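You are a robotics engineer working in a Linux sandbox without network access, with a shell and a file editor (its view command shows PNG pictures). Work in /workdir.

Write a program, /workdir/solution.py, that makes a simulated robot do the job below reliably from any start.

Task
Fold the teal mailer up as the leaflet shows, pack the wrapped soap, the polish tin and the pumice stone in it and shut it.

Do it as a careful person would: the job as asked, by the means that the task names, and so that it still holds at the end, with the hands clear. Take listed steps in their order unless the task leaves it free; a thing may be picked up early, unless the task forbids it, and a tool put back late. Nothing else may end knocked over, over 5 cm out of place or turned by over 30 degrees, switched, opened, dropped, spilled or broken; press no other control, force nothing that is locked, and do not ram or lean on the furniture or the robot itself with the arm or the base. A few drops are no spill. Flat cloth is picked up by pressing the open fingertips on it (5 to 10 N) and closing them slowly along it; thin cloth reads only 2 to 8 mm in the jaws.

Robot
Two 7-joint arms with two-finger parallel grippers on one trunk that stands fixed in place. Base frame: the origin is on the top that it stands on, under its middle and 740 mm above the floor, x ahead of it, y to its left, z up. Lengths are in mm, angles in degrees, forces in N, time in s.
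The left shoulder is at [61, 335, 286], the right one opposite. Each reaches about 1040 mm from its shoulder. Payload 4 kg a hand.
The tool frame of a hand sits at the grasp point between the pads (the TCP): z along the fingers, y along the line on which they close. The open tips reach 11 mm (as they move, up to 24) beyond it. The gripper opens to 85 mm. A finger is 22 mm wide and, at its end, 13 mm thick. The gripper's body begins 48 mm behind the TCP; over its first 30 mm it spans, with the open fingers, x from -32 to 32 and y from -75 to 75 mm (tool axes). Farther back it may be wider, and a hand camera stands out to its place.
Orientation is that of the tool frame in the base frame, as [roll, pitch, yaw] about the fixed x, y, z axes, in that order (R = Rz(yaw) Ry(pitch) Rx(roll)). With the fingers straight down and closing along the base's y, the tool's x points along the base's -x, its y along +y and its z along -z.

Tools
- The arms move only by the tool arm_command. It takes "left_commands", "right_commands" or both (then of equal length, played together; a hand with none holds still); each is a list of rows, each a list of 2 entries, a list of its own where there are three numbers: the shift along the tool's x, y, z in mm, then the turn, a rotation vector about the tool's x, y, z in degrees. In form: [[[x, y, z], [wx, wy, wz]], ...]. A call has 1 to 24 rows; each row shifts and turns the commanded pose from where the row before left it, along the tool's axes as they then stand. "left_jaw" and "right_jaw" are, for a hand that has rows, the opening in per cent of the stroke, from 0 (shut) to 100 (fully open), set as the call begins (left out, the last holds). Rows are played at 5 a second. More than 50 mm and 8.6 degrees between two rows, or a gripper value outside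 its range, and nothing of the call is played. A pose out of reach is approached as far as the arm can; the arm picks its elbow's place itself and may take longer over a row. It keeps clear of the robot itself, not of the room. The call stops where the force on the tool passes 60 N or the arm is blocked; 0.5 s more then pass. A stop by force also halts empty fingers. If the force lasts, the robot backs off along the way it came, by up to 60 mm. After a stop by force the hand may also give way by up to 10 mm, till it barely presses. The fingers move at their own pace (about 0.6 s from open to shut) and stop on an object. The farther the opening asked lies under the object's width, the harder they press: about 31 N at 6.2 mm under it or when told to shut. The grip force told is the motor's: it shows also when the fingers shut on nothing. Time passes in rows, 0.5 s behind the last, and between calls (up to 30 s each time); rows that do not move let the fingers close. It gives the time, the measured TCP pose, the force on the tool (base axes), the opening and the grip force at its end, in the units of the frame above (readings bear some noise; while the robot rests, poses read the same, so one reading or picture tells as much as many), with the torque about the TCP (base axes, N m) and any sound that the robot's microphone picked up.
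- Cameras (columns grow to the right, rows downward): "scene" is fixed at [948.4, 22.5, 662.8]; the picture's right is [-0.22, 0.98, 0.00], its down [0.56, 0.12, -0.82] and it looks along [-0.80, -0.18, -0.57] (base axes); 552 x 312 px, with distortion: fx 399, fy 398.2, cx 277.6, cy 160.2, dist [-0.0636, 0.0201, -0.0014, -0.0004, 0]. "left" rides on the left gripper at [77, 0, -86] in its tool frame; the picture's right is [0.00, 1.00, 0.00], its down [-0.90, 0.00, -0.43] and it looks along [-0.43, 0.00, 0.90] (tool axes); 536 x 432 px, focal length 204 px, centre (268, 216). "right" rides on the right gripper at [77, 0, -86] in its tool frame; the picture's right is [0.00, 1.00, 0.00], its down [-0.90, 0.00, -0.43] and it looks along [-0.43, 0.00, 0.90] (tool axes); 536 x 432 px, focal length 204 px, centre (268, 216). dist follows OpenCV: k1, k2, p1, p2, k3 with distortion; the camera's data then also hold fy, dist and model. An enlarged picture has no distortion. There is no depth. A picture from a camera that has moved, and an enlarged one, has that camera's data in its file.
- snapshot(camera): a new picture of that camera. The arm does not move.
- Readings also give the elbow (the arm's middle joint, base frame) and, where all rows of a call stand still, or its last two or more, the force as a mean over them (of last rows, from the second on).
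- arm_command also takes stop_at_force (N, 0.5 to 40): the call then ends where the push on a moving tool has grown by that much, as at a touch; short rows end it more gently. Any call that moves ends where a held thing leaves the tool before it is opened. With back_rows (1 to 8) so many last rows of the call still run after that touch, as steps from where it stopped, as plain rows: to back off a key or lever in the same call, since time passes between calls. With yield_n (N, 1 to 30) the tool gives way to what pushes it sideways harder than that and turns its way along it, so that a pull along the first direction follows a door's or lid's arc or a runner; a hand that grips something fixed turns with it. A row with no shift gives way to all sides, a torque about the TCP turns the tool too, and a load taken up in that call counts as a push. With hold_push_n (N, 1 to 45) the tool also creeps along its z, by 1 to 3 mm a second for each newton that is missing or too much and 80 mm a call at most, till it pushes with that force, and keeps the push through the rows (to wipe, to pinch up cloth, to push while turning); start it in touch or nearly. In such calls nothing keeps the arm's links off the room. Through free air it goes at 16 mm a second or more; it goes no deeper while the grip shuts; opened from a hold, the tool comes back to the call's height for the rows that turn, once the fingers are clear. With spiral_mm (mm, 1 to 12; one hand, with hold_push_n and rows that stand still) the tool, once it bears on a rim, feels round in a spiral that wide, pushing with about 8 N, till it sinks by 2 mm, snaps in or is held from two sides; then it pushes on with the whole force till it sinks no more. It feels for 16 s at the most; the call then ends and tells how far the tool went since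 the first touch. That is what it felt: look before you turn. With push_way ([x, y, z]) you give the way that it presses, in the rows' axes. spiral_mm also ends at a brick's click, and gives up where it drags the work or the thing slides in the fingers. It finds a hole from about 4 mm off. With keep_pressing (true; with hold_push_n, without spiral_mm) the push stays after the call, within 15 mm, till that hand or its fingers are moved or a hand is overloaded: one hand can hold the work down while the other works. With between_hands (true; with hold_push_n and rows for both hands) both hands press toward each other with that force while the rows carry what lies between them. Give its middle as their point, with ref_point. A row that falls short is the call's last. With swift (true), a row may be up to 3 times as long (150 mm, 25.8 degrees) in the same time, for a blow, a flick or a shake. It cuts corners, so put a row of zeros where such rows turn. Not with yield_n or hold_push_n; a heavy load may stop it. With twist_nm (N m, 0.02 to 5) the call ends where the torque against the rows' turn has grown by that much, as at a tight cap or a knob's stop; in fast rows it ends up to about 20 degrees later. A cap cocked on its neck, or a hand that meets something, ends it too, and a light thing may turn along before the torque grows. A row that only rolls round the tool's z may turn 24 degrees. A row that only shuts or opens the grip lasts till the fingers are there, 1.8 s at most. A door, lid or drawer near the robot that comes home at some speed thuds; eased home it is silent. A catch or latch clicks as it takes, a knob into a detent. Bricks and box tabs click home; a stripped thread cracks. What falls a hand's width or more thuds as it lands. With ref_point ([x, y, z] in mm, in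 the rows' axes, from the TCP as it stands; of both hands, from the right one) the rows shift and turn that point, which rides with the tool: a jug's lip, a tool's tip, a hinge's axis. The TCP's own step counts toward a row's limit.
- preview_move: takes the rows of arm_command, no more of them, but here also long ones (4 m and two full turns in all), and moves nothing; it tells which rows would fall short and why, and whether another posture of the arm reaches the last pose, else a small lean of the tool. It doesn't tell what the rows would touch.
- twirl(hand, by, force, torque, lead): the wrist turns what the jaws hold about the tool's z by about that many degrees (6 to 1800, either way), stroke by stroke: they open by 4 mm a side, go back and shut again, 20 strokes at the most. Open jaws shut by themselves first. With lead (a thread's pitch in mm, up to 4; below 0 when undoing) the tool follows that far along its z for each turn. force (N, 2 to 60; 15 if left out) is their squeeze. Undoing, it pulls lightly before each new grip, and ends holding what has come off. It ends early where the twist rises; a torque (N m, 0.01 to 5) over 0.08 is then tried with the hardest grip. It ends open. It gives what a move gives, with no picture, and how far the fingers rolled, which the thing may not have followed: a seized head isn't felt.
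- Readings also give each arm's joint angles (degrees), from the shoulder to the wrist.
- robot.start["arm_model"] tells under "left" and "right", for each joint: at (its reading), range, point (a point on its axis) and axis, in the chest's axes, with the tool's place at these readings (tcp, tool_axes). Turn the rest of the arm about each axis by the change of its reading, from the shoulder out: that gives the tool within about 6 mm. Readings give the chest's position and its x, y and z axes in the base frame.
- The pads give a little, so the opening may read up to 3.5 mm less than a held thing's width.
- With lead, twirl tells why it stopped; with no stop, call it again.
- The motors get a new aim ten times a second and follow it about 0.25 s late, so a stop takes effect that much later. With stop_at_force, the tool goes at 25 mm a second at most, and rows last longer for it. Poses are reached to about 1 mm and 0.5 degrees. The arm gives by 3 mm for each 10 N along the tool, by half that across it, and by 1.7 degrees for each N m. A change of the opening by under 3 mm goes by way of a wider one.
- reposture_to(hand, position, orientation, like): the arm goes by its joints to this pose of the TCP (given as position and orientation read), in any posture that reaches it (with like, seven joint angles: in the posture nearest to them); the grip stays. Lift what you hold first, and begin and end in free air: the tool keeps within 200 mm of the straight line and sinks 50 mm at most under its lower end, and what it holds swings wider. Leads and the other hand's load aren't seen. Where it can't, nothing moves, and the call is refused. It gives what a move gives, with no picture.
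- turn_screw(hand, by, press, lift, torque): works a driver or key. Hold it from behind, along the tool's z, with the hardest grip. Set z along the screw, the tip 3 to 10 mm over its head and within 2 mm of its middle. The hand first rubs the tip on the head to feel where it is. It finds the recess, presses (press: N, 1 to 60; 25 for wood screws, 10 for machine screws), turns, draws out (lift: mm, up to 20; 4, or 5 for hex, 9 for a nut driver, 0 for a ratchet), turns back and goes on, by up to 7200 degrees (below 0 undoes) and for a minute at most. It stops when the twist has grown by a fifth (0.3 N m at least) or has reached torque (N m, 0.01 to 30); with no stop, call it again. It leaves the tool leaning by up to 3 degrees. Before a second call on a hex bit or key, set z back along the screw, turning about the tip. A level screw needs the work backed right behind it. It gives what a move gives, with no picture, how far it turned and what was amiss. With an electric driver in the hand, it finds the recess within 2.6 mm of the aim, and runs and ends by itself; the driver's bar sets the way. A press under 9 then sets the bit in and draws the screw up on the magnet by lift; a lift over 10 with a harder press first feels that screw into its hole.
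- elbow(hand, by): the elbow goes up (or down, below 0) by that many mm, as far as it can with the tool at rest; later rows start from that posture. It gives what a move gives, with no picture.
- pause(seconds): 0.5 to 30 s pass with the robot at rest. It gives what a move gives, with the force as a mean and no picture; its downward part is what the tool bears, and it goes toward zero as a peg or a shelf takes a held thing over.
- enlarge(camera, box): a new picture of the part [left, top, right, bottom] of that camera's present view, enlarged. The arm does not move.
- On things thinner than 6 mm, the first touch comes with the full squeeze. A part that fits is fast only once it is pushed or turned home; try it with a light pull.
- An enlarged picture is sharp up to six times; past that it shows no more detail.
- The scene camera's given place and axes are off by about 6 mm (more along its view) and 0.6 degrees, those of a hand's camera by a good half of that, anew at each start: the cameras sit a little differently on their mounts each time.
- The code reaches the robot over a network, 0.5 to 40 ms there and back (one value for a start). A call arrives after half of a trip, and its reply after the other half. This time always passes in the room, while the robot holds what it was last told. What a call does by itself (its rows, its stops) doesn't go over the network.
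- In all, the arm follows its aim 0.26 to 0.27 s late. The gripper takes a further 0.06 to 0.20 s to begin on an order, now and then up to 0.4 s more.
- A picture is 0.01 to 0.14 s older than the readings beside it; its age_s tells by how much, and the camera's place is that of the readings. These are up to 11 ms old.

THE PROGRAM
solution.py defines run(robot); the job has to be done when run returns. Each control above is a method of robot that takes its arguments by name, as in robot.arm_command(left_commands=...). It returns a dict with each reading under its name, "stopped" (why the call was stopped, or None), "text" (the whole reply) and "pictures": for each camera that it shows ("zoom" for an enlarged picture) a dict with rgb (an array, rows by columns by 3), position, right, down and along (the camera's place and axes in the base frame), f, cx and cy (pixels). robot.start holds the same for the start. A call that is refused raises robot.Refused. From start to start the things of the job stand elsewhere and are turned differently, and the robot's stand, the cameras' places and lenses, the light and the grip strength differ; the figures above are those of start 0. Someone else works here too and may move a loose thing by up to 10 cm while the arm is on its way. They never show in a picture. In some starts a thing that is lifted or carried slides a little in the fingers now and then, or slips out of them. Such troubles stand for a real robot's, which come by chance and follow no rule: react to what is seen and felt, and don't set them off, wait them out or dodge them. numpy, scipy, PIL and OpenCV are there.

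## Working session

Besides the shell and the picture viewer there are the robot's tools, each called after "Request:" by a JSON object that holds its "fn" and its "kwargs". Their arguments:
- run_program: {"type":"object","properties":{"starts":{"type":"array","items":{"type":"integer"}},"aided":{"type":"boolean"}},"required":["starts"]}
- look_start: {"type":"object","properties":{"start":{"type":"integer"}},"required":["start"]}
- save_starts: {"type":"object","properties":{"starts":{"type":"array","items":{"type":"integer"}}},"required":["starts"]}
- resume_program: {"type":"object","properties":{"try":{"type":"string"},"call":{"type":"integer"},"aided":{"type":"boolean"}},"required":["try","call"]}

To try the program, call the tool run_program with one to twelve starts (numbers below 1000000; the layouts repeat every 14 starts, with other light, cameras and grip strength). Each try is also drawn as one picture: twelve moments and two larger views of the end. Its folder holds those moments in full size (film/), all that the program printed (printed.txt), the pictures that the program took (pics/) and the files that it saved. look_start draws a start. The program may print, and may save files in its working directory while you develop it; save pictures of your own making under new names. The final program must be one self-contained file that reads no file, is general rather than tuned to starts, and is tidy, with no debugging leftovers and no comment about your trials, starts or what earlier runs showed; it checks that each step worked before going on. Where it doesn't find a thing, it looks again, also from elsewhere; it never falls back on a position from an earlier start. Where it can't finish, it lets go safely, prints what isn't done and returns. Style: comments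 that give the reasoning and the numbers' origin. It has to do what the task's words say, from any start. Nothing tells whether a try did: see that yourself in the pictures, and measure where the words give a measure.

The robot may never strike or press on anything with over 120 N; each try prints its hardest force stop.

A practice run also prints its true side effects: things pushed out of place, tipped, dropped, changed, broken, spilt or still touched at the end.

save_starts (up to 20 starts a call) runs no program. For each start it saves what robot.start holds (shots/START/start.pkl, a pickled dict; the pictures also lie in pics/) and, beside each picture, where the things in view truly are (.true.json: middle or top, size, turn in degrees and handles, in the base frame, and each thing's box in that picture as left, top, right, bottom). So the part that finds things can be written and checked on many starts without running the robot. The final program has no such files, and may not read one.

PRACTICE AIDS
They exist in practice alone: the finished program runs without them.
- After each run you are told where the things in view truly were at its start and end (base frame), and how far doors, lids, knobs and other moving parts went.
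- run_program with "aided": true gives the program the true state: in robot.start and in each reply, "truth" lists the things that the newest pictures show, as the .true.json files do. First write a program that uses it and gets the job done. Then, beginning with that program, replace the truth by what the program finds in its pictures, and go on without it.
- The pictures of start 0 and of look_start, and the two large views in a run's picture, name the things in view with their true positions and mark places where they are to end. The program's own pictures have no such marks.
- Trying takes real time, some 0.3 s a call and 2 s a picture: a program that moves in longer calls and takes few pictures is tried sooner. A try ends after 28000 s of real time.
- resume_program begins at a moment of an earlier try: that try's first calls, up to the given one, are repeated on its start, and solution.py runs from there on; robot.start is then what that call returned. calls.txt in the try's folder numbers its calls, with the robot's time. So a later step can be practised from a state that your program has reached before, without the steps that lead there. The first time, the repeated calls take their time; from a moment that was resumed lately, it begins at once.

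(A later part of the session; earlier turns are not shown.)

```bash
cd /workdir && ls && wc -l src/*.py dev/*.py && cat mk
```

```text
__pycache__
dev
mk
mont.py
pics
runs
shots
solution.py
src
start0
  189 src/geo.py
  185 src/plan.py
  173 src/rig.py
  286 src/steps.py
   28 dev/chk.py
   25 dev/dbg.py
   14 dev/gv.py
  172 dev/lib.py
   25 dev/maps.py
   13 dev/off.py
    8 dev/rect.py
   12 dev/t1.py
   22 dev/t10.py
   11 dev/t11.py
    8 dev/t12.py
    9 dev/t13.py
   14 dev/t14.py
   14 dev/t2.py
   24 dev/t3.py
   11 dev/t4.py
   19 dev/t5.py
   14 dev/t6.py
   34 dev/t7.py
   15 dev/t8.py
   14 dev/t9.py
 1339 total
#!/bin/bash
cat src/geo.py src/rig.py src/plan.py dev/dbg.py src/steps.py "$@" > solution.py && python3 -m py_compile solution.py && echo built
```

```bash
cd /workdir && cat src/geo.py src/rig.py
```

```text
import itertools

import cv2
import numpy as np
from scipy import ndimage, optimize
from scipy.spatial.transform import Rotation

U, V, Z = np.eye(3)
HANDS = ("left", "right")


def sn(a):
    return np.sin(np.radians(a))


def cs(a):
    return np.cos(np.radians(a))


def unit(v):
    return np.asarray(v, float) / np.linalg.norm(v)


def rot(axis, deg):
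    x, y, z = unit(axis)
    k = np.array([[0, -z, y], [z, 0, -x], [-y, x, 0]])
    return np.eye(3) + sn(deg) * k + (1 - cs(deg)) * k @ k


def wrap(deg):
    return (deg + 180) % 360 - 180


def other(hand):
    return HANDS[hand == "left"]


class Frame:
    """A place and a turn on the bench."""

    def __init__(self, x, y, yaw):
        self.c, self.yaw, self.R = np.array([x, y, 0.0]), yaw, rot(Z, yaw)

    def out(self, p):
        return np.asarray(p, float) @ self.R.T + self.c

    def inv(self, p):
        return (np.asarray(p, float) - self.c) @ self.R

    def pose(self, pose):
        return self.out(pose[0]), self.R @ pose[1]

    def local(self, pose):
        return self.inv(pose[0]), self.R.T @ pose[1]


# ---------------------------------------------------------------- the mailer
def mirrored(half):
    return half + [(-u, v) for u, v in half[::-1]]


# name: (parent, point on the crease, axis of the fold, outline)
PANELS = {
    "floor": (None, (0, 0), U, mirrored([(103.5, -56.5), (103.5, 56.5)])),
    "front": ("floor", (0, -56.5), -U, mirrored([(11, -116.5), (100, -116.5), (100, -56.5)])),
    "back": ("floor", (0, 56.5), U, mirrored([(100, 56.5), (100, 117.5)])),
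    "lid": ("back", (0, 117.5), U, mirrored([(92, 117.5), (92, 226.5)])),
    "tuck": ("lid", (0, 226.5), U, mirrored([(87, 226.5), (87, 268), (83, 277), (75, 280.5)])),
}
for _s in (1, -1):
    _ear = [(100, 59.5), (151, 59.5), (151, 98), (126, 112.5), (100, 114)]
    for _name, _parent, _u, _outline in (
        ("front ear", "front", 100, [(u, -v) for u, v in _ear]),
        ("back ear", "back", 100, _ear),
        ("outer", "floor", 103.5, [(103.5, -57), (164, -57), (164, 57), (103.5, 57)]),
        ("top", ("outer", _s), 164, [(164, -55), (170.5, -53), (170.5, 53), (164, 55)]),
        ("inner", ("top", _s), 170.5, [(170.5, -53), (229, -50), (229, 50), (170.5, 53)]),
        ("wing", "lid", 92, [(92, 120), (108, 124), (126, 141), (143, 166), (143, 201), (92, 219)]),
    ):
        PANELS[_name, _s] = (_parent, (_s * _u, 0), -_s * V, [(_s * u, v) for u, v in _outline])


def along_outline(corners, step):
    corners = np.asarray(corners, float)
    return np.vstack([np.linspace(a, b, max(1, int(np.linalg.norm(b - a) / step)), endpoint=False)
                      for a, b in zip(corners, np.roll(corners, -1, 0))])


def fill(corners, step):
    poly = np.asarray(corners, np.float32)
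    grid = itertools.product(*[np.arange(a + step / 2, b, step) for a, b in zip(poly.min(0), poly.max(0))])
    inside = [p for p in grid if cv2.pointPolygonTest(poly, (float(p[0]), float(p[1])), False) > 0]
    return np.vstack([along_outline(corners, step / 2)] + inside)


def lifted(points, z):
    points = np.asarray(points, float)
    return np.concatenate([points, np.full(points.shape[:-1] + (1,), z)], -1)


PANEL_POINTS = {name: lifted(fill(panel[3], 14), 1.5) for name, panel in PANELS.items()}


def placed(name, folds):
    """(R, t) that carries a panel from the flat blank to where the fold angles put it."""
    parent, pivot, axis, _ = PANELS[name]
    if parent is None:
        return np.eye(3), np.zeros(3)
    R, t = placed(parent, folds)
    pivot = np.array([*pivot, 1.5])
    Q = R @ rot(axis, folds.get(name, 0))
    return Q, R @ pivot + t - Q @ pivot


def card(folds, names=PANELS):
    out = []
    for name in names:
        R, t = placed(name, folds)
        out.append(PANEL_POINTS[name] @ R.T + t)
    return np.vstack(out)


# --------------------------------------------------------------- the gripper
def tip_z(width):
    """How far the tips reach beyond the TCP: they swing on 57 mm links."""
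    return np.sqrt(57.15 ** 2 - (width / 2 - 5.5) ** 2) - 32.9


def tool(camera, forward=0, side=0):
    """Fingers down, camera toward that azimuth; then the wrist leans to -v and to +u."""
    x = np.array([cs(camera), sn(camera), 0])
    return rot(U, forward) @ rot(V, side) @ np.column_stack([x, np.cross(-Z, x), -Z])


def tips_at(point, R, width):
    """The pose that puts the middle between the fingertips on a point."""
    return np.asarray(point, float) - R[:, 2] * tip_z(width), R


def pad_at(point, R, width, toward):
    """The pose that puts the tip of one pad, the one on the side `toward`, on a point."""
    return tips_at(np.asarray(point, float) - R[:, 1] * np.sign(R[:, 1] @ toward) * width / 2, R, width)


FINGERS = 8  # so many of the hull's boxes are the fingers


def hull(width):
    """The hand as boxes (x0, x1, y0, y1, z0, z1) in the tool frame. A finger's back slopes by 22 degrees."""
    h, t = width / 2, tip_z(width)
    half = [(-11, 11, h, h + 6, t - 37, t), (-11, 11, h, h + 15, t - 44, t - 7),
            (-11, 11, h, h + 21, t - 44, t - 20), (-11, 11, h, h + 27, t - 44, t - 33),
            (-11, 11, h + 10, h + 31, t - 57, t - 44), (-15, 15, 0.6 * h + 2, h + 13, -48, t - 44),
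            (-19, 19, 0, 0.6 * h + 20, -70, -48), (-16, 16, 57, 75, -92, -35), (-14, 14, 30, 60, -92, -78)]
    boxes = [b for x0, x1, y0, y1, z0, z1 in half for b in ((x0, x1, y0, y1, z0, z1), (x0, x1, -y1, -y0, z0, z1))]
    return np.array(boxes + [(-30, 30, -30, 30, -75, -48), (-38, 38, -38, 38, -150, -75), (-58, -38, -14, 14, -115, -75),
                             (38, 91, -13, 13, -108, -72), (38, 85, -43, 43, -165, -130), (-44, 44, -44, 44, -340, -150)], float)


# The edges of one finger, from the tip of its pad's face; it lies toward +y.
FINGER = np.array([(x, y, -z) for x in (-11, -4, 4, 11) for z in np.arange(0, 52, 3.5)
                   for y in (0, np.interp(z, (0, 7, 51), (6.5, 13, 31)))])
SHUT = np.vstack([FINGER, FINGER * (1, -1, 1)])


def touching(name, folds, at, R, shape):
    """Where a shape that is turned by R just touches a panel's outer face, opposite the blank's point `at`."""
    Q, t = placed(name, folds)
    local = shape @ R.T @ Q
    outline = np.array(PANELS[name][3], np.float32)
    depth = np.array([cv2.pointPolygonTest(outline, (float(u), float(v)), True) for u, v in local[:, :2] + at])
    return Q @ (*at, -local[depth >= min(-1, depth.max()), 2].max()) + t


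def gap(pose, boxes, points):
    """Least distance from points to the boxes of a hand; below 0 inside."""
    p = (points - pose[0]) @ pose[1]
    p = p[(abs(p[:, :2]).max(1) < 140) & (p[:, 2] < 70)]
    if not len(p):
        return 50.0
    d = np.maximum(boxes[:, None, 0::2] - p, p - boxes[:, None, 1::2])
    return float((np.linalg.norm(np.maximum(d, 0), axis=2) + np.minimum(d.max(2), 0)).min())


def skin(pose, boxes):
    """Corners and edge points of a hand's boxes."""
    f = np.array(list(itertools.product((0, 1), (0, 1), (0, .5, 1))) + [(.5, 0, 1), (.5, 1, 1), (0, .5, 1), (1, .5, 1)])
    p = boxes[:, None, 0::2] + f * (boxes[:, None, 1::2] - boxes[:, None, 0::2])
    return p.reshape(-1, 3) @ pose[1].T + pose[0]


# ------------------------------------------------------------------ the arms
class Failed(Exception):
    """A step did not work."""


class Arm:
    """Kinematics of one arm, from the model that the robot gives."""
    UPPER, FORE, HAND = 421, 314, 310  # shoulder to elbow to wrist to TCP

    def __init__(self, start, hand):
        model = start["arm_model"][hand]
        axes, chest = np.array(start["chest axes"], float).T, np.array(start["chest position"], float)
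        self.at = np.array(model["at"], float)
        self.low, self.high = np.array(model["range"], float).T
        self.points = np.array(model["point"]) @ axes.T + chest
        self.axes = np.array(model["axis"]) @ axes.T
        self.tcp, self.tool = axes @ model["tcp"] + chest, axes @ np.array(model["tool_axes"]).T
        self.foot = np.array([*self.points[0][:2], 0])
        self.shoulder = self.foot + Z * self.points[1][2]

    def forward(self, q):
        R, t, points, axes = np.eye(3), np.zeros(3), [], []
        for point, axis, turn in zip(self.points, self.axes, q - self.at):
            points.append(R @ point + t)
            axes.append(R @ axis)
            R = R @ rot(axis, turn)
            t = points[-1] - R @ point
        return R @ self.tcp + t, R @ self.tool, np.array(points), np.array(axes)

    def posture(self, pose):
        """Joint angles that reach a pose with the elbow high and the joints clear of their stops."""
        elbow = self.joints(pose)[0]

        def error(q):
            p, R, points, _ = self.forward(q)
            turn = Rotation.from_matrix(R.T @ pose[1]).as_rotvec()
            return np.r_[p - pose[0], 300 * turn, 0.03 * (points[3] - elbow), 0.02 * q]

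        seeds = [[q1, 30, 0, 100, 0, 50, q7] for q1 in (-60, 60) for q7 in (-120, 0, 120)]
        fits = [optimize.least_squares(error, q, bounds=(self.low + 3, self.high - 3), max_nfev=40) for q in seeds]
        return min(fits, key=lambda fit: fit.cost).x

    def joints(self, pose):
        """Elbow and wrist for a pose, with the elbow at its highest."""
        wrist = pose[0] - self.HAND * pose[1][:, 2]
        span = np.linalg.norm(wrist - self.shoulder)
        ahead = (wrist - self.shoulder) / span
        along = min(self.UPPER, (self.UPPER ** 2 - self.FORE ** 2 + span ** 2) / (2 * span))
        return self.shoulder + along * ahead + np.sqrt(self.UPPER ** 2 - along ** 2) * unit(Z - ahead * ahead[2]), wrist

    def links(self, pose):
        """Points along the middle of the arm, from the shoulder to the gripper's body."""
        chain = [self.shoulder, *self.joints(pose), pose[0] - 150 * pose[1][:, 2]]
        return np.vstack([np.linspace(a, b, n) for a, b, n in zip(chain, chain[1:], (9, 8, 4))])

    def slack(self, pose):
        """How far a pose is from the arm's limits, in mm or half degrees; below 0 out of reach.

        The elbow's stop keeps the wrist 245 mm from the shoulder, the wrist bends by 117 degrees, and
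        the last joint has its stop where the camera points to the inside of that bend."""
        elbow, wrist = self.joints(pose)
        span = np.linalg.norm(wrist - self.shoulder)
        fore = unit(wrist - elbow) @ pose[1]
        bend = np.degrees(np.arccos(np.clip(fore[2], -1, 1)))
        back = (self.shoulder - wrist) * (1, 1, 0) @ pose[1] / span
        inside = -fore[:2] + 0.15 * back[:2]
        roll = abs(np.degrees(np.arctan2(inside[1], inside[0])))
        return min(span - 258, 722 - span, 2 * (110 - bend), roll - 15)


def between(start, path, mm, deg):
    """Poses along a path, no more than so many mm and degrees apart."""
    (p, R), out = start, []
    for q, Q in path:
        turn = Rotation.from_matrix(R.T @ Q).as_rotvec()
        n = max(1, int(np.ceil(max(np.linalg.norm(q - p) / mm, np.degrees(np.linalg.norm(turn)) / deg) - 1e-6)))
        out += [(p + (q - p) * i / n, R @ Rotation.from_rotvec(turn * i / n).as_matrix()) for i in range(1, n + 1)]
        p, R = q, Q
    return out


def as_rows(start, poses):
    return [[(R.T @ (q - p)).tolist(), Rotation.from_matrix(R.T @ Q).as_rotvec(degrees=True).tolist()]
            for (p, R), (q, Q) in zip([start] + poses, poses)]


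def shifted(pose, by):
    return pose[0] + by, pose[1]


class Rig:
    """The robot, driven by poses in the base frame."""

    def __init__(self, robot):
        self.robot, self.now = robot, robot.start
        self.arms = {hand: Arm(robot.start, hand) for hand in HANDS}
        self.aim = {hand: self.pose(hand) for hand in HANDS}
        self.heard = ""

    def pose(self, hand):
        turn = Rotation.from_euler("xyz", self.now[hand + "_orientation"], degrees=True)
        return np.array(self.now[hand + "_position"], float), turn.as_matrix()

    def force(self, hand):
        return np.array(self.now[hand + "_ft_force"], float)

    def width(self, hand):
        return self.now[hand + "_width"]

    def call(self, name, **arguments):
        self.now = getattr(self.robot, name)(**arguments)
        self.heard += self.now["text"]
        return self.now

    def move(self, paths, mm=45, deg=8, jaws=None, **options):
        """Follows a path with one hand or both; `jaws` are openings in mm. False if it was stopped."""
        poses = {hand: between(self.aim[hand], path, mm, deg) for hand, path in paths.items()}
        count = max(map(len, poses.values()))
        poses = {hand: p + p[-1:] * (count - len(p)) for hand, p in poses.items()}
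        jaws = {hand + "_jaw": float(np.clip(width / 0.85, 0, 100)) for hand, width in (jaws or {}).items()}
        for first in range(0, count, 24):
            part = {hand: p[first:first + 24] for hand, p in poses.items()}
            rows = {hand + "_commands": as_rows(self.aim[hand], p) for hand, p in part.items()}
            stopped = self.call("arm_command", **rows, **jaws, **options)["stopped"]
            self.aim.update({hand: p[-1] for hand, p in part.items()})
            if stopped or "out of reach" in self.now["text"]:
                print("   ", stopped or [line for line in self.now["text"].split("\n") if "reach" in line])
                self.aim = {hand: self.pose(hand) for hand in HANDS}
                if stopped and "held thing" in stopped:
                    # Spread fingers that come off the card read like a grip that lets go.
                    row = first + int(stopped.split("row ")[1].split()[0]) - 1
                    return self.move({hand: p[row:] for hand, p in poses.items()}, mm, deg, **options)
                return False
            jaws = {}
        return True

    def shift(self, hand, by, **options):
        return self.move({hand: [shifted(self.aim[hand], by)]}, **options)

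    def jaws(self, hand, width, rows=3):
        return self.move({hand: [self.aim[hand]] * rows}, jaws={hand: width})

    def reaches(self, hand, path):
        """Asks the robot whether its arm can follow a path from where it is."""
        poses = between(self.aim[hand], path, 1000, 100)
        poses = [poses[i] for i in np.unique(np.linspace(0, len(poses) - 1, 24).round().astype(int))]
        text = self.robot.preview_move(**{hand + "_commands": as_rows(self.aim[hand], poses)})["text"]
        if "fall short" in text:
            print("   ", text)
        return "fall short" not in text

    def settle(self, hand, pose):
        """In free air: takes out what a stop has left between the aim and the real pose."""
        for _ in range(3):
            p, R = self.pose(hand)
            if np.linalg.norm(p - pose[0]) < 2.2 and Rotation.from_matrix(R.T @ pose[1]).magnitude() < np.radians(1.1):
                return True
            self.aim[hand] = p, R
            self.move({hand: [pose]})
        return False

    def unwind(self, hand):
        """Turns the hand till its last joint is in the middle of its range, and lifts the elbow."""
        arm, q = self.arms[hand], np.array(self.now[hand + "_joint angles"])
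        p, R = self.aim[hand]
        needed = -q[6] * np.sign(arm.forward(q)[3][6][2])
        outward = p - arm.shoulder
        turn = np.degrees(np.arctan2(outward[1], outward[0]) - np.arctan2(R[1, 0], R[0, 0]))
        turn = needed + wrap(turn - needed)
        self.move({hand: [(p, rot(Z, turn * i / 4) @ R) for i in range(1, 5)]})
        self.call("elbow", hand=hand, by=300)
```

```bash
cd /workdir && cat src/plan.py
```

```text
# ------------------------------------------------- choosing poses that have room
def column(centre, radius, top, step=16):
    a, z = np.meshgrid(np.arange(0, 360, step * 57 / radius), np.arange(0, top + 1, step))
    return np.column_stack([centre[0] + radius * cs(a.ravel()), centre[1] + radius * sn(a.ravel()), z.ravel()])


def shortfall(margin, wanted):
    """Cost of a margin: none from `wanted` on, endless below 0."""
    return np.inf if margin < 0 else max(0.0, 1 - margin / wanted) ** 2


def nearest(a, b):
    return float(np.sqrt(((a[:, None] - b) ** 2).sum(2).min()))


class Option:
    """One way to do a step with one hand: its poses (mailer frame), each with the opening and the folds there."""

    def __init__(self, hand, cost, frames, **details):
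        self.hand, self.cost, self.frames = hand, cost, frames
        self.__dict__.update(details)


class Space:
    """What stands where, and how the hands get past it."""

    def __init__(self, rig):
        self.rig, self.M, self.folds = rig, None, {}
        plate = np.array(list(itertools.product(range(0, 76, 15), (-28, 0, 28), (55, 90))), float)
        self.robot_points = np.vstack([column((0, 0), 50, 55), column((0, 0), 22, 700, 24), plate]
                                      + [column(arm.foot, 50, 330, 22) for arm in rig.arms.values()])
        self.clutter = np.zeros((0, 3))

    def surroundings(self, hand, pose, width, fingers=False):
        """Cost of a base-frame pose from the arm's limits, the robot's own parts, the bench and what stands on it."""
        arm, boxes = self.rig.arms[hand], hull(width)
        cost = shortfall(arm.slack(pose), 30)
        if cost < np.inf:
            cost += shortfall(gap(pose, boxes, self.robot_points) - 12, 25)
            cost += shortfall(gap(pose, boxes, self.clutter) - 2, 15)
            cost += shortfall(skin(pose, boxes[0 if fingers else FINGERS:])[:, 2].min() - 4, 10)
            cost += shortfall(np.hypot(*arm.links(pose)[:, :2].T).min() - 85, 40)
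        return cost

    def apart(self, hand, pose, width, pose2, width2):
        """Cost of the two arms' nearness; their links are 46 mm in radius."""
        a, b = self.rig.arms[hand].links(pose), self.rig.arms[other(hand)].links(pose2)
        links = min(nearest(a[:-3], b), nearest(a, b[:-3]))
        cost = shortfall(links - 110, 50)
        if cost < np.inf and nearest(np.vstack([a[-4:], pose[0]]), np.vstack([b[-4:], pose2[0]])) < 240:
            hands = min(gap(pose, hull(width), skin(pose2, hull(width2))), gap(pose2, hull(width2), skin(pose, hull(width))))
            cost += shortfall(hands - 6, 20)
        return cost

    def rate(self, option, M, cards=None, give=0):
        """Cost of an option by itself. The card may be pushed aside by `give` mm."""
        worst = 0
        if min(self.rig.arms[option.hand].slack(M.pose(frame[0])) for frame in option.frames) < 0:
            return np.inf
        for pose, width, folds in option.frames:
            points = card({**self.folds, **folds}) if cards is None else cards
            cost = shortfall(gap(pose, hull(width)[FINGERS:], points) - 1.5 + give, 5 + give)
            if cost < np.inf:
                cost += self.surroundings(option.hand, M.pose(pose), width)
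            worst = max(worst, cost)
            if worst == np.inf:
                break
        return option.cost + worst

    def ranked(self, options, M, keep=25, **how):
        rated = []
        for option in sorted(options, key=lambda o: o.cost):
            if len(rated) >= keep and option.cost > sorted(c for c, _ in rated)[keep - 1]:
                break
            cost = self.rate(option, M, **how)
            if cost < np.inf:
                rated.append((cost, option))
        return sorted(rated, key=lambda r: r[0])[:keep]

    def best_pair(self, works, holds, M=None, give=0, extra=None):
        """The cheapest working and holding option that go together, as (cost, work, hold)."""
        M, best = M or self.M, (np.inf, None, None)
        for hand in HANDS:
            mine = self.ranked([o for o in works if o.hand == hand], M, give=give)
            if not mine:
                continue
            swept = np.vstack([card({**self.folds, **folds}) for _, _, folds in mine[0][1].frames])
            theirs = self.ranked([o for o in holds if o.hand != hand], M, keep=60, cards=np.unique(swept.round(), axis=0))
            pairs = [(a + b + (extra(w, h) if extra else 0), w, h) for a, w in mine for b, h in theirs]
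            for cost, work, hold in sorted(pairs, key=lambda p: p[0]):
                if cost >= best[0]:
                    break
                held, held_width, _ = hold.frames[0]
                worst = 0
                for pose, width, _ in work.frames[::-1]:
                    worst = max(worst, self.apart(hand, M.pose(pose), width, M.pose(held), held_width))
                    if cost + worst >= best[0]:
                        break
                else:
                    best = cost + worst, work, hold
        return best

    def free(self, hand, path, width, points):
        """Whether a hand gets along a path in free air. Where it starts or ends close to things, it may stay as close."""
        rig, partner = self.rig, other(hand)
        poses = between(rig.aim[hand], path, 35, 12)
        arm, boxes = rig.arms[hand], hull(width)
        ends = [rig.aim[hand], path[-1]]
        if min(arm.slack(pose) for pose in poses) < min(0, arm.slack(ends[0])):
            return False
        close = [min(15, gap(pose, boxes, points) - 1) for pose in ends]
        for pose in poses:
            away = [np.linalg.norm(pose[0] - end[0]) for end in ends]
            if gap(pose, boxes, points) < min(15, *[c + max(0, a - 100) / 4 for c, a in zip(close, away)]):
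                return False
            if np.hypot(*arm.links(pose)[:, :2].T).min() < 80:
                return False
            if self.apart(hand, pose, width, rig.aim[partner], rig.width(partner)) == np.inf:
                return False
        return True

    def ways(self, start, goal):
        """Paths from one pose to another: draw back, cross over at some height, come in."""
        def azimuth(R):
            level = R[:, 0] - R[:, 2] * R[2, 0] / (R[2, 2] - 1)
            return np.degrees(np.arctan2(level[1], level[0]))

        def raised(pose, height, along):
            way = unit(Z - along * (pose[1][:, 2] + Z))
            return shifted(pose, way * max(0, height - pose[0][2]) / way[2])

        yield [goal]
        first, turn = azimuth(start[1]), wrap(azimuth(goal[1]) - azimuth(start[1]))
        out = self.M.R @ -V if self.M else U
        for ahead, height, back, into in itertools.product((0, 100, 200), (130, 200, 270, 330), (1, 0), (1, 0)):
            a, b = raised(start, height, back), raised(goal, height, into)
            for by in (None, turn, turn - 360 * np.sign(turn)):
                if by is None:
                    middle = [between(a, [b], 1e4, 1e4)[0]] if not ahead else None
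                    if middle:
                        yield [a, b, goal]
                    continue
                yield [a] + [(a[0] + (b[0] - a[0]) * t + out * ahead * np.sin(np.pi * t), tool(first + by * t))
                             for t in (0.25, 0.5, 0.75)] + [b, goal]

    def travel(self, hand, goal, width=None, then=()):
        """Takes a hand through free air to a base-frame pose, from which it can follow `then`."""
        rig = self.rig
        points = np.vstack([self.robot_points, self.clutter] + ([self.M.out(card(self.folds))] if self.M else []))
        widest = rig.width(hand) if width is None else width
        refused = 0
        for path in self.ways(rig.aim[hand], goal):
            if refused < 4 and self.free(hand, path, widest, points):
                if rig.reaches(hand, path + list(then)):
                    rig.move({hand: path}, jaws=None if width is None else {hand: width})
                    if not rig.settle(hand, goal):
                        raise Failed("the arm was held up on its way")
                    return
                refused += 1
        raise Failed(f"the {hand} hand finds no way")

    def make_way(self, hand, poses):
        """Parks a hand, unless it is clear of the base-frame poses that the other one is about to take."""
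        rig = self.rig

        def crowding(pose):
            return max(self.apart(hand, pose, 85, p, 85) for p in poses)

        if crowding(rig.aim[hand]) == 0 and rig.aim[hand][0][2] > 100:
            return
        shoulder, spots = rig.arms[hand].shoulder, []
        points = self.M.out(card(self.folds))
        for bearing, far, z in itertools.product(range(-75, 76, 15), (330, 430, 530), (240, 320)):
            pose = shoulder * (1, 1, 0) + (far * cs(bearing), far * sn(bearing), z), tool(bearing)
            cost = self.surroundings(hand, pose, 85) + shortfall(gap(pose, hull(85), points) - 20, 30)
            if cost < np.inf:
                spots.append((cost + 3 * crowding(pose) + np.linalg.norm(pose[0] - rig.aim[hand][0]) / 1000, pose))
        for cost, pose in sorted(spots, key=lambda s: s[0])[:5]:
            try:
                return self.travel(hand, pose)
            except Failed:
                continue
        raise Failed(f"the {hand} hand finds no place to wait")
```

```bash
cd /workdir && cat src/steps.py
```

```text
# ------------------------------------------------------------------ the steps
def arc(angle, radius, behind=1.5):
    """(outward, up) from a crease of a point on the outer face of a panel folded by that angle."""
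    return radius * cs(angle) + behind * sn(angle), 1.5 + radius * sn(angle) - behind * cs(angle)


def grid(**choices):
    return [dict(zip(choices, values)) for values in itertools.product(*choices.values())]


class Folder(Space):
    def log(self, hand, tag, *keys):
        g = self.rig
        p, R = self.M.local(g.pose(hand))
        print(tag, hand[0], p + R[:, 2] * tip_z(g.width(hand)), "F", g.force(hand) @ self.M.R, "w", g.width(hand), ab(g.now, *keys))

    def see(self):
        self.M = true_frame(self.rig.now) or self.M

    def poses(self, frames):
        return [self.M.pose(frame[0]) for frame in frames]

    def run(self, hand, frames, mm=4, deg=3, keys=(), parts=1, **options):
        for part in np.array_split(np.arange(len(frames)), parts):
            self.rig.move({hand: self.poses([frames[i] for i in part])}, mm=mm, deg=deg, **options)
            tag = frames[part[-1]][2]
            self.log(hand, str([round(a) for a in tag.values()] if isinstance(tag, dict) else tag), *keys)

    def come(self, option, lead=15):
        """Brings a hand to just before the first pose of an option."""
        poses = self.poses(option.frames)
        before = shifted(poses[0], Z * lead)
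        self.travel(option.hand, before, option.frames[0][1], then=poses)

    # ---- holding
    def presses(self):
        return [Option(o["hand"], (o["forward"] + abs(o["side"]) + abs(o["u"]) + 2 * (o["v"] - 22)) / 100,
                       [(tips_at((o["u"], o["v"], 3), tool(o["camera"], o["forward"], o["side"]), 0), 0, {})], **{"u": o["u"], "o": o})
                for o in grid(hand=HANDS, u=(-70, -45, -20, 20, 45, 70), v=(22, 35), camera=(-90, -45, -135, 0, 180, 90),
                              forward=(0, 15, 30), side=(-30, -15, 0, 15, 30))]

    def press(self, hold, force=44):
        g, hand = self.rig, hold.hand
        self.come(hold, 20)
        pose = self.poses(hold.frames)[0]
        low = skin(pose, hull(0)[:FINGERS])[:, 2].min()
        g.move({hand: [shifted(pose, Z * (3 - low - 5))]}, mm=4)
        for _ in range(3):
            missing = force - g.force(hand)[2]
            if missing > 4:
                g.shift(hand, -Z * min(missing, 30) * 0.33)
        self.log(hand, "press")

    def pinches(self, places=(-60, -30, 0, 30, 60)):
        return [Option(o["hand"], abs(o["side"]) / 100 + (0.3 if abs(o["u"]) < 20 else 0),
                       [(tips_at((o["u"], -56.5, 26 + 11 * abs(sn(o["side"]))), tool(o["camera"], 0, o["side"]), 3), 3, {"front": 90})], u=o["u"], o=o)
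                for o in grid(hand=HANDS, u=places, camera=(0, 180), side=(-40, -30, -15, 0, 15, 30, 40))]

    def pinch(self, hold):
        g, hand = self.rig, hold.hand
        pose = self.poses(hold.frames)[0]
        self.travel(hand, shifted(pose, -pose[1][:, 2] * 55), 60, then=[pose])
        g.move({hand: [pose]}, mm=15)
        g.jaws(hand, 0, 4)
        self.log(hand, "pinch", "fw")

    def let_go(self, hand, width=30):
        g = self.rig
        g.jaws(hand, width, 2)
        g.shift(hand, -g.aim[hand][1][:, 2] * 70, mm=20)

    def carry(self, hand, to):
        g = self.rig
        here = g.aim[hand]
        there = to.pose(self.M.local(here))
        g.move({hand: [shifted(here, 3 * Z), shifted(there, 3 * Z), there]}, mm=12, deg=3)
        self.M = to
        self.log(hand, "carried", "fw")

    # ---- lifting a flat panel
    def bite(self, hand, outside, inside, inward, force):
        """Presses a pad against the edge of a flat panel. Gives the travel that it took beyond `inside`."""
        g = self.rig
        g.move({hand: [self.M.pose(outside[0])] * 3}, mm=6)
        way, idle = self.M.R @ inward, g.force(hand)
        off = -2
        for _ in range(6):
            g.move({hand: [shifted(self.M.pose(inside[0]), way * off)] * 3}, mm=4)
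            missing = force + (g.force(hand) - idle) @ way
            self.log(hand, f"bite {off:.1f} {missing:.1f}")
            if missing < 1.5:
                return inward * off
            off += min(3, 0.5 * missing)
        raise Failed("no edge was felt")

    # ---- front wall
    def front_options(self):
        options = []
        for o in grid(hand=HANDS, u=(-70, -40, 40, 70), camera=(0, 180), side=(-15, 0, 15), forward=(5, 25)):
            def frame(angle, radius=None, o=o):
                out, up = arc(angle, radius or np.interp(angle, (0, 60, 120), (55, 46, 45)))
                R = tool(o["camera"], np.interp(angle, (30, 100), (5, o["forward"])), o["side"])
                up += 11 * abs(sn(o["side"])) - np.interp(angle, (0, 10), (1, 0))
                return pad_at((o["u"], -56.5 - out, up), R, 48, -V), 48, {"front": angle}
            frames = [frame(0, 68)] + [frame(a) for a in (0, 15, 30, 50, 70, 90, 110, 130, 145, 160)]
            options.append(Option(o["hand"], abs(o["side"]) / 30 + o["forward"] / 100, frames, u=o["u"], frame=frame, o=o))
        return options

    def fold_front(self):
        g = self.rig
        cost, work, hold = self.best_pair(self.front_options(), self.presses(), extra=lambda w, h: abs(w.u - h.u) / 150)
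        print("front", round(cost, 2), work.o, hold.o)
        hand = work.hand
        self.make_way(hand, self.poses(hold.frames))
        self.press(hold)
        self.come(work)
        off = self.bite(hand, work.frames[0], work.frame(0, 54), V, 13)
        self.run(hand, [(shifted(work.frame(a, 54)[0], off), 0, a) for a in (10, 20, 30, 38)], mm=2.2, keys=["fw"])
        self.run(hand, [work.frame(30, 62), work.frame(6, 64)], mm=8, keys=["fw"])
        self.run(hand, [work.frame(8)] + work.frames[2:], mm=5, parts=2, keys=["fw"])
        g.call("pause", seconds=9)
        self.log(hand, "held", "fw")
        self.run(hand, [work.frame(a) for a in (130, 100, 80)], mm=12, keys=["fw"])
        g.move({hand: [shifted(g.aim[hand], Z * 50)], hold.hand: [shifted(g.aim[hold.hand], Z * 30)]}, mm=15)
        self.folds["front"] = 86
        self.log(hand, "done", "fw")

    # ---- back wall
    def lifts(self):
        options = []
        for hold in self.pinches():
            for lean in (0.25,):
                p, R = hold.frames[0][0]
                hinge = np.array([p[0], -56.5, 1.5])
                frames = [((hinge + 113 * (V - cs(a) * V + sn(a) * Z) + rot(U, -lean * a) @ (p - hinge), rot(U, -lean * a) @ R), 3, {"front": 90})
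                          for a in (0, 15, 30, 45, 60, 75)]
                options.append(Option(hold.hand, hold.cost + 0.7 - lean, frames, u=hold.u, o=(hold.o, lean)))
        return options

    def back_presses(self):
        return [Option(o["hand"], (abs(o["side"]) + abs(o["forward"])) / 100,
                       [(tips_at((o["u"], 88, 3), tool(o["camera"], o["forward"], o["side"]), 0), 0, {})], u=o["u"], o=o)
                for o in grid(hand=HANDS, u=(-80, -50, 50, 80), camera=(-90, -45, -135, 0, 180, 45, 135, 90),
                              forward=(-15, 0, 15), side=(-40, -20, 0, 20, 40))]

    def crush_options(self):
        options = []
        for o in grid(hand=HANDS, s=(1, -1), camera=(0, 180), side=(0, 15, 30), forward=(0, 15)):
            R = tool(o["camera"], 0, o["s"] * o["side"])

            def hook(angle, behind=0, o=o):
                out, up = arc(angle, 156)
                Q = tool(o["camera"], o["forward"] * np.interp(angle, (40, 80), (1, 0)), o["s"] * o["side"])
                return pad_at((o["s"] * 116, 56.5 + out + behind, up - np.interp(angle, (30, 90), (22, 34))), Q, 60, V), 60, {"back": angle}

            def grip(angle, o=o, R=R):
                return (tips_at((o["s"] * 116, 56.5 + 61 * cs(angle), 61 * sn(angle) + 62), R, 3), 3,
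                        {"back": angle, "lid": 90 - angle})
            frames = [hook(31, 18)] + [hook(a) for a in (33, 45, 60, 80)]
            options.append(Option(o["hand"], (o["side"] + o["forward"]) / 100, frames + [grip(90), grip(115)], s=o["s"], grip=grip, o=o))
        return options

    # ---- ears and side walls
    def bear(self, hand, force):
        """Pushes a hand down till it bears on the bench with that force. Gives the way that it took."""
        g, way = self.rig, 0
        for _ in range(8):
            missing = force - g.force(hand)[2]
            if missing < 3:
                break
            g.shift(hand, -Z * min(missing, 30) * 0.28)
            way += min(missing, 30) * 0.28
        return way

    def ear_options(self, wall, s):
        name, options = (wall + " ear", s), []
        first, back = self.folds.get(name, 0), wall == "back"
        if back:
            choices = grid(hand=HANDS, turn=(0, 45, 90), side=(0, 15, 30), ahead=(15, 30, 40), last=(0, 15), forward=(10, 25))
        else:
            choices = grid(hand=HANDS, turn=(90, -90), side=(0, 15), ahead=(0,), last=(0, 15), forward=(0, -10))
        for o in choices:
            def frame(angle, o=o):
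                camera = -np.interp(angle, (10, 100), (o["turn"], 90 if back else o["turn"]))
                R = tool(90 + s * (camera - 90), np.interp(angle, (30, 150), (o["ahead"], o["forward"])),
                         s * np.interp(angle, (10, 90, 150), (o["side"], 0, o["last"])))
                radius = np.interp(angle, (10, 60, 150), (46 if back else 38, 37, 40))
                at = s * (100 + radius), 71 if back else -79
                tip = touching(name, {**self.folds, name: angle}, at, R, SHUT)
                return tips_at(tip + Z * max(0, 7 - (tip + SHUT @ R.T)[:, 2].min()), R, 0), 0, {name: max(angle, first)}
            frames = [frame(a) for a in np.linspace(first, 166, 10)]
            behind = shifted(frames[0][0], V * (12 if back else -12)), 0, {}
            options.append(Option(o["hand"], (o["side"] + o["ahead"] + o["last"] + abs(o["forward"])) / 150, [behind] + frames, frame=frame, o=o))
        return options

    def fold_ear(self, work, name, key):
        g, hand = self.rig, work.hand
        poses = self.poses(work.frames)
        outward = self.M.R @ U * name[1]
        before = shifted(poses[0], 32 * outward + 8 * Z)
        self.travel(hand, before, 0, then=poses)
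        g.move({hand: poses[:1]}, mm=15)
        self.log(hand, "at", key, "bw")
        self.run(hand, work.frames[1:], mm=10, keys=[key, "fw", "bw"], parts=3)
        g.call("pause", seconds=2)
        self.log(hand, "held", key)
        self.run(hand, [(shifted(work.frame(a)[0], Z * up), 0, a) for a, up in ((145, 0), (120, 6), (95, 16), (80, 50))], mm=16, deg=8, keys=[key, "bw"])
        self.folds[name] = 95

    def nudge_options(self, s):
        options = []
        for o in grid(hand=HANDS, turn=(0, 45), side=(0, 15), forward=(10, 25)):
            R = tool(90 - s * (o["turn"] + 90), o["forward"], s * o["side"])
            frames = []
            for wall, above in ((70, 12), (70, 0), (80, 0), (90, 0), (93, 0)):
                Q, t = placed(("back ear", s), {"back": wall, ("back ear", s): 90})
                edge = Q @ (s * 142, 103.2, 1.5) + t
                frames.append((tips_at(edge + (0, -4, above), R, 0), 0, {"back": min(wall, 90)}))
            options.append(Option(o["hand"], (o["turn"] / 3 + o["side"] + o["forward"]) / 100, frames, o=o))
        return options

    def nudge(self, work, s):
        g, hand = self.rig, work.hand
        self.come(work, 0)
        self.run(hand, work.frames[1:], mm=4, keys=["bw", "lr"[s > 0] + "be"], parts=2)
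        g.shift(hand, Z * 25, mm=10)
        self.log(hand, "nudged", "bw")
        self.folds["back"] = 84

    def roll_options(self, s):
        outer, top, inner, options = ("outer", s), ("top", s), ("inner", s), []
        for o in grid(hand=HANDS, camera=(-90,), forward=(0, 15, 30), side=(0, 15)):
            def outer_pad(crease, angle, radius, folds, o=o):
                out, up = arc(angle, radius)
                R = tool(o["camera"], o["forward"], s * 5)
                up += 11 * sn(o["forward"]) - np.interp(angle, (0, 5), (1, 0))
                return pad_at((s * (crease + out), np.interp(angle, (55, 100), (-36, -20)), up), R, 54, s * U), 54, folds

            def curl(angle, radius=62, outer_pad=outer_pad):
                return outer_pad(167, angle, radius, {inner: angle})

            def lift(angle, radius=None, outer_pad=outer_pad):
                return outer_pad(103.5, 18 + 1.1 * angle, radius or np.interp(angle, (0, 35), (104, 98)), {outer: angle, top: 45})

            def over(angle, fold, radius, lean, o=o):
                R = tool(o["camera"], o["forward"] * np.interp(fold, (40, 90), (1, 0.5)), s * lean)
                folds = {outer: angle, top: max(0, fold - 25), inner: min(fold, 25)}
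                tip = touching(inner, folds, (s * (170.5 + radius), 0), R, FINGER * (1, -s * np.sign(R[0, 1]), 1))
                return pad_at(tip, R, 54, -s * U), 54, folds

            def down(z, lean, width, fold, o=o):
                R = tool(o["camera"], o["forward"] / 2 * lean / 25, s * lean)
                return pad_at((s * 106.5, 0, z), R, width, s * U), width, {outer: 90, top: 90, inner: fold}
            lifts = [curl(0, 75), curl(0), curl(40)] + [lift(a) for a in range(0, 76, 15)]
            overs = ([over(a, f, r, o["side"]) for a, f, r in ((28, 22, 42), (50, 28, 36), (72, 30, 26))] + [over(90, 35, 14, 20)]
                     + [over(90, f, r, 25) for f, r in ((55, 17), (75, 24), (92, 33))] + [down(38, 22, 54, 10), down(35, 14, 54, 20), down(34, 5, 54, 30)])
            options.append(Option(o["hand"], (o["forward"] + 15 - o["side"]) / 100, lifts + overs, curl=curl, lift=lift, lifts=lifts, overs=overs, down=down, o=o))
        return options

    def roll(self, work, s):
        g, hand = self.rig, work.hand
        keys = ["lr"[s > 0] + k for k in ("ow", "wt", "iw", "fe", "be")]
        self.come(work)
        off = self.bite(hand, work.lifts[0], work.curl(0), -s * U, 9)
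        self.run(hand, [(shifted(work.curl(a)[0], off), 0, a) for a in (10, 20, 30, 40, 50)], mm=4, keys=keys, parts=1)
        self.run(hand, [work.curl(40, 72), work.curl(6, 72)], mm=12, keys=keys)
        self.run(hand, [work.curl(a, r) for a, r in ((6, 56), (17, 53), (30, 51))], mm=5, keys=keys)
        self.run(hand, work.lifts[3:], mm=7, keys=keys, parts=4)
        if float(ab(g.now, keys[0]).split('=')[-1]) < 60: raise Failed('no lift')
        self.run(hand, [work.lift(55), work.lift(35), work.lift(18)], mm=15, keys=keys)
        first = work.overs[0][0]
        g.move({hand: [shifted(g.aim[hand], Z * 45), self.M.pose(shifted(first, Z * 60)), self.M.pose(first)]}, mm=25)
        self.log(hand, "behind", *keys)
        self.roll2(work, s)

    def roll2(self, work, s):
        g, hand = self.rig, work.hand
        keys = ["lr"[s > 0] + k for k in ("ow", "wt", "iw", "fe", "be")] + ["bw"]
        self.run(hand, work.overs[1:], mm=6, deg=4, keys=keys, parts=9)
        for z, width in ((33, 40), (29, 26), (29, 9)):
            self.run(hand, [work.down(z, 0, width, 0)], keys=keys)
            g.jaws(hand, width if width > 10 else 0, 2)
            self.log(hand, f"jaws {width}", *keys)
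        print([l for l in g.heard.split("\n") if "click" in l.lower() or "sound" in l.lower()])
```

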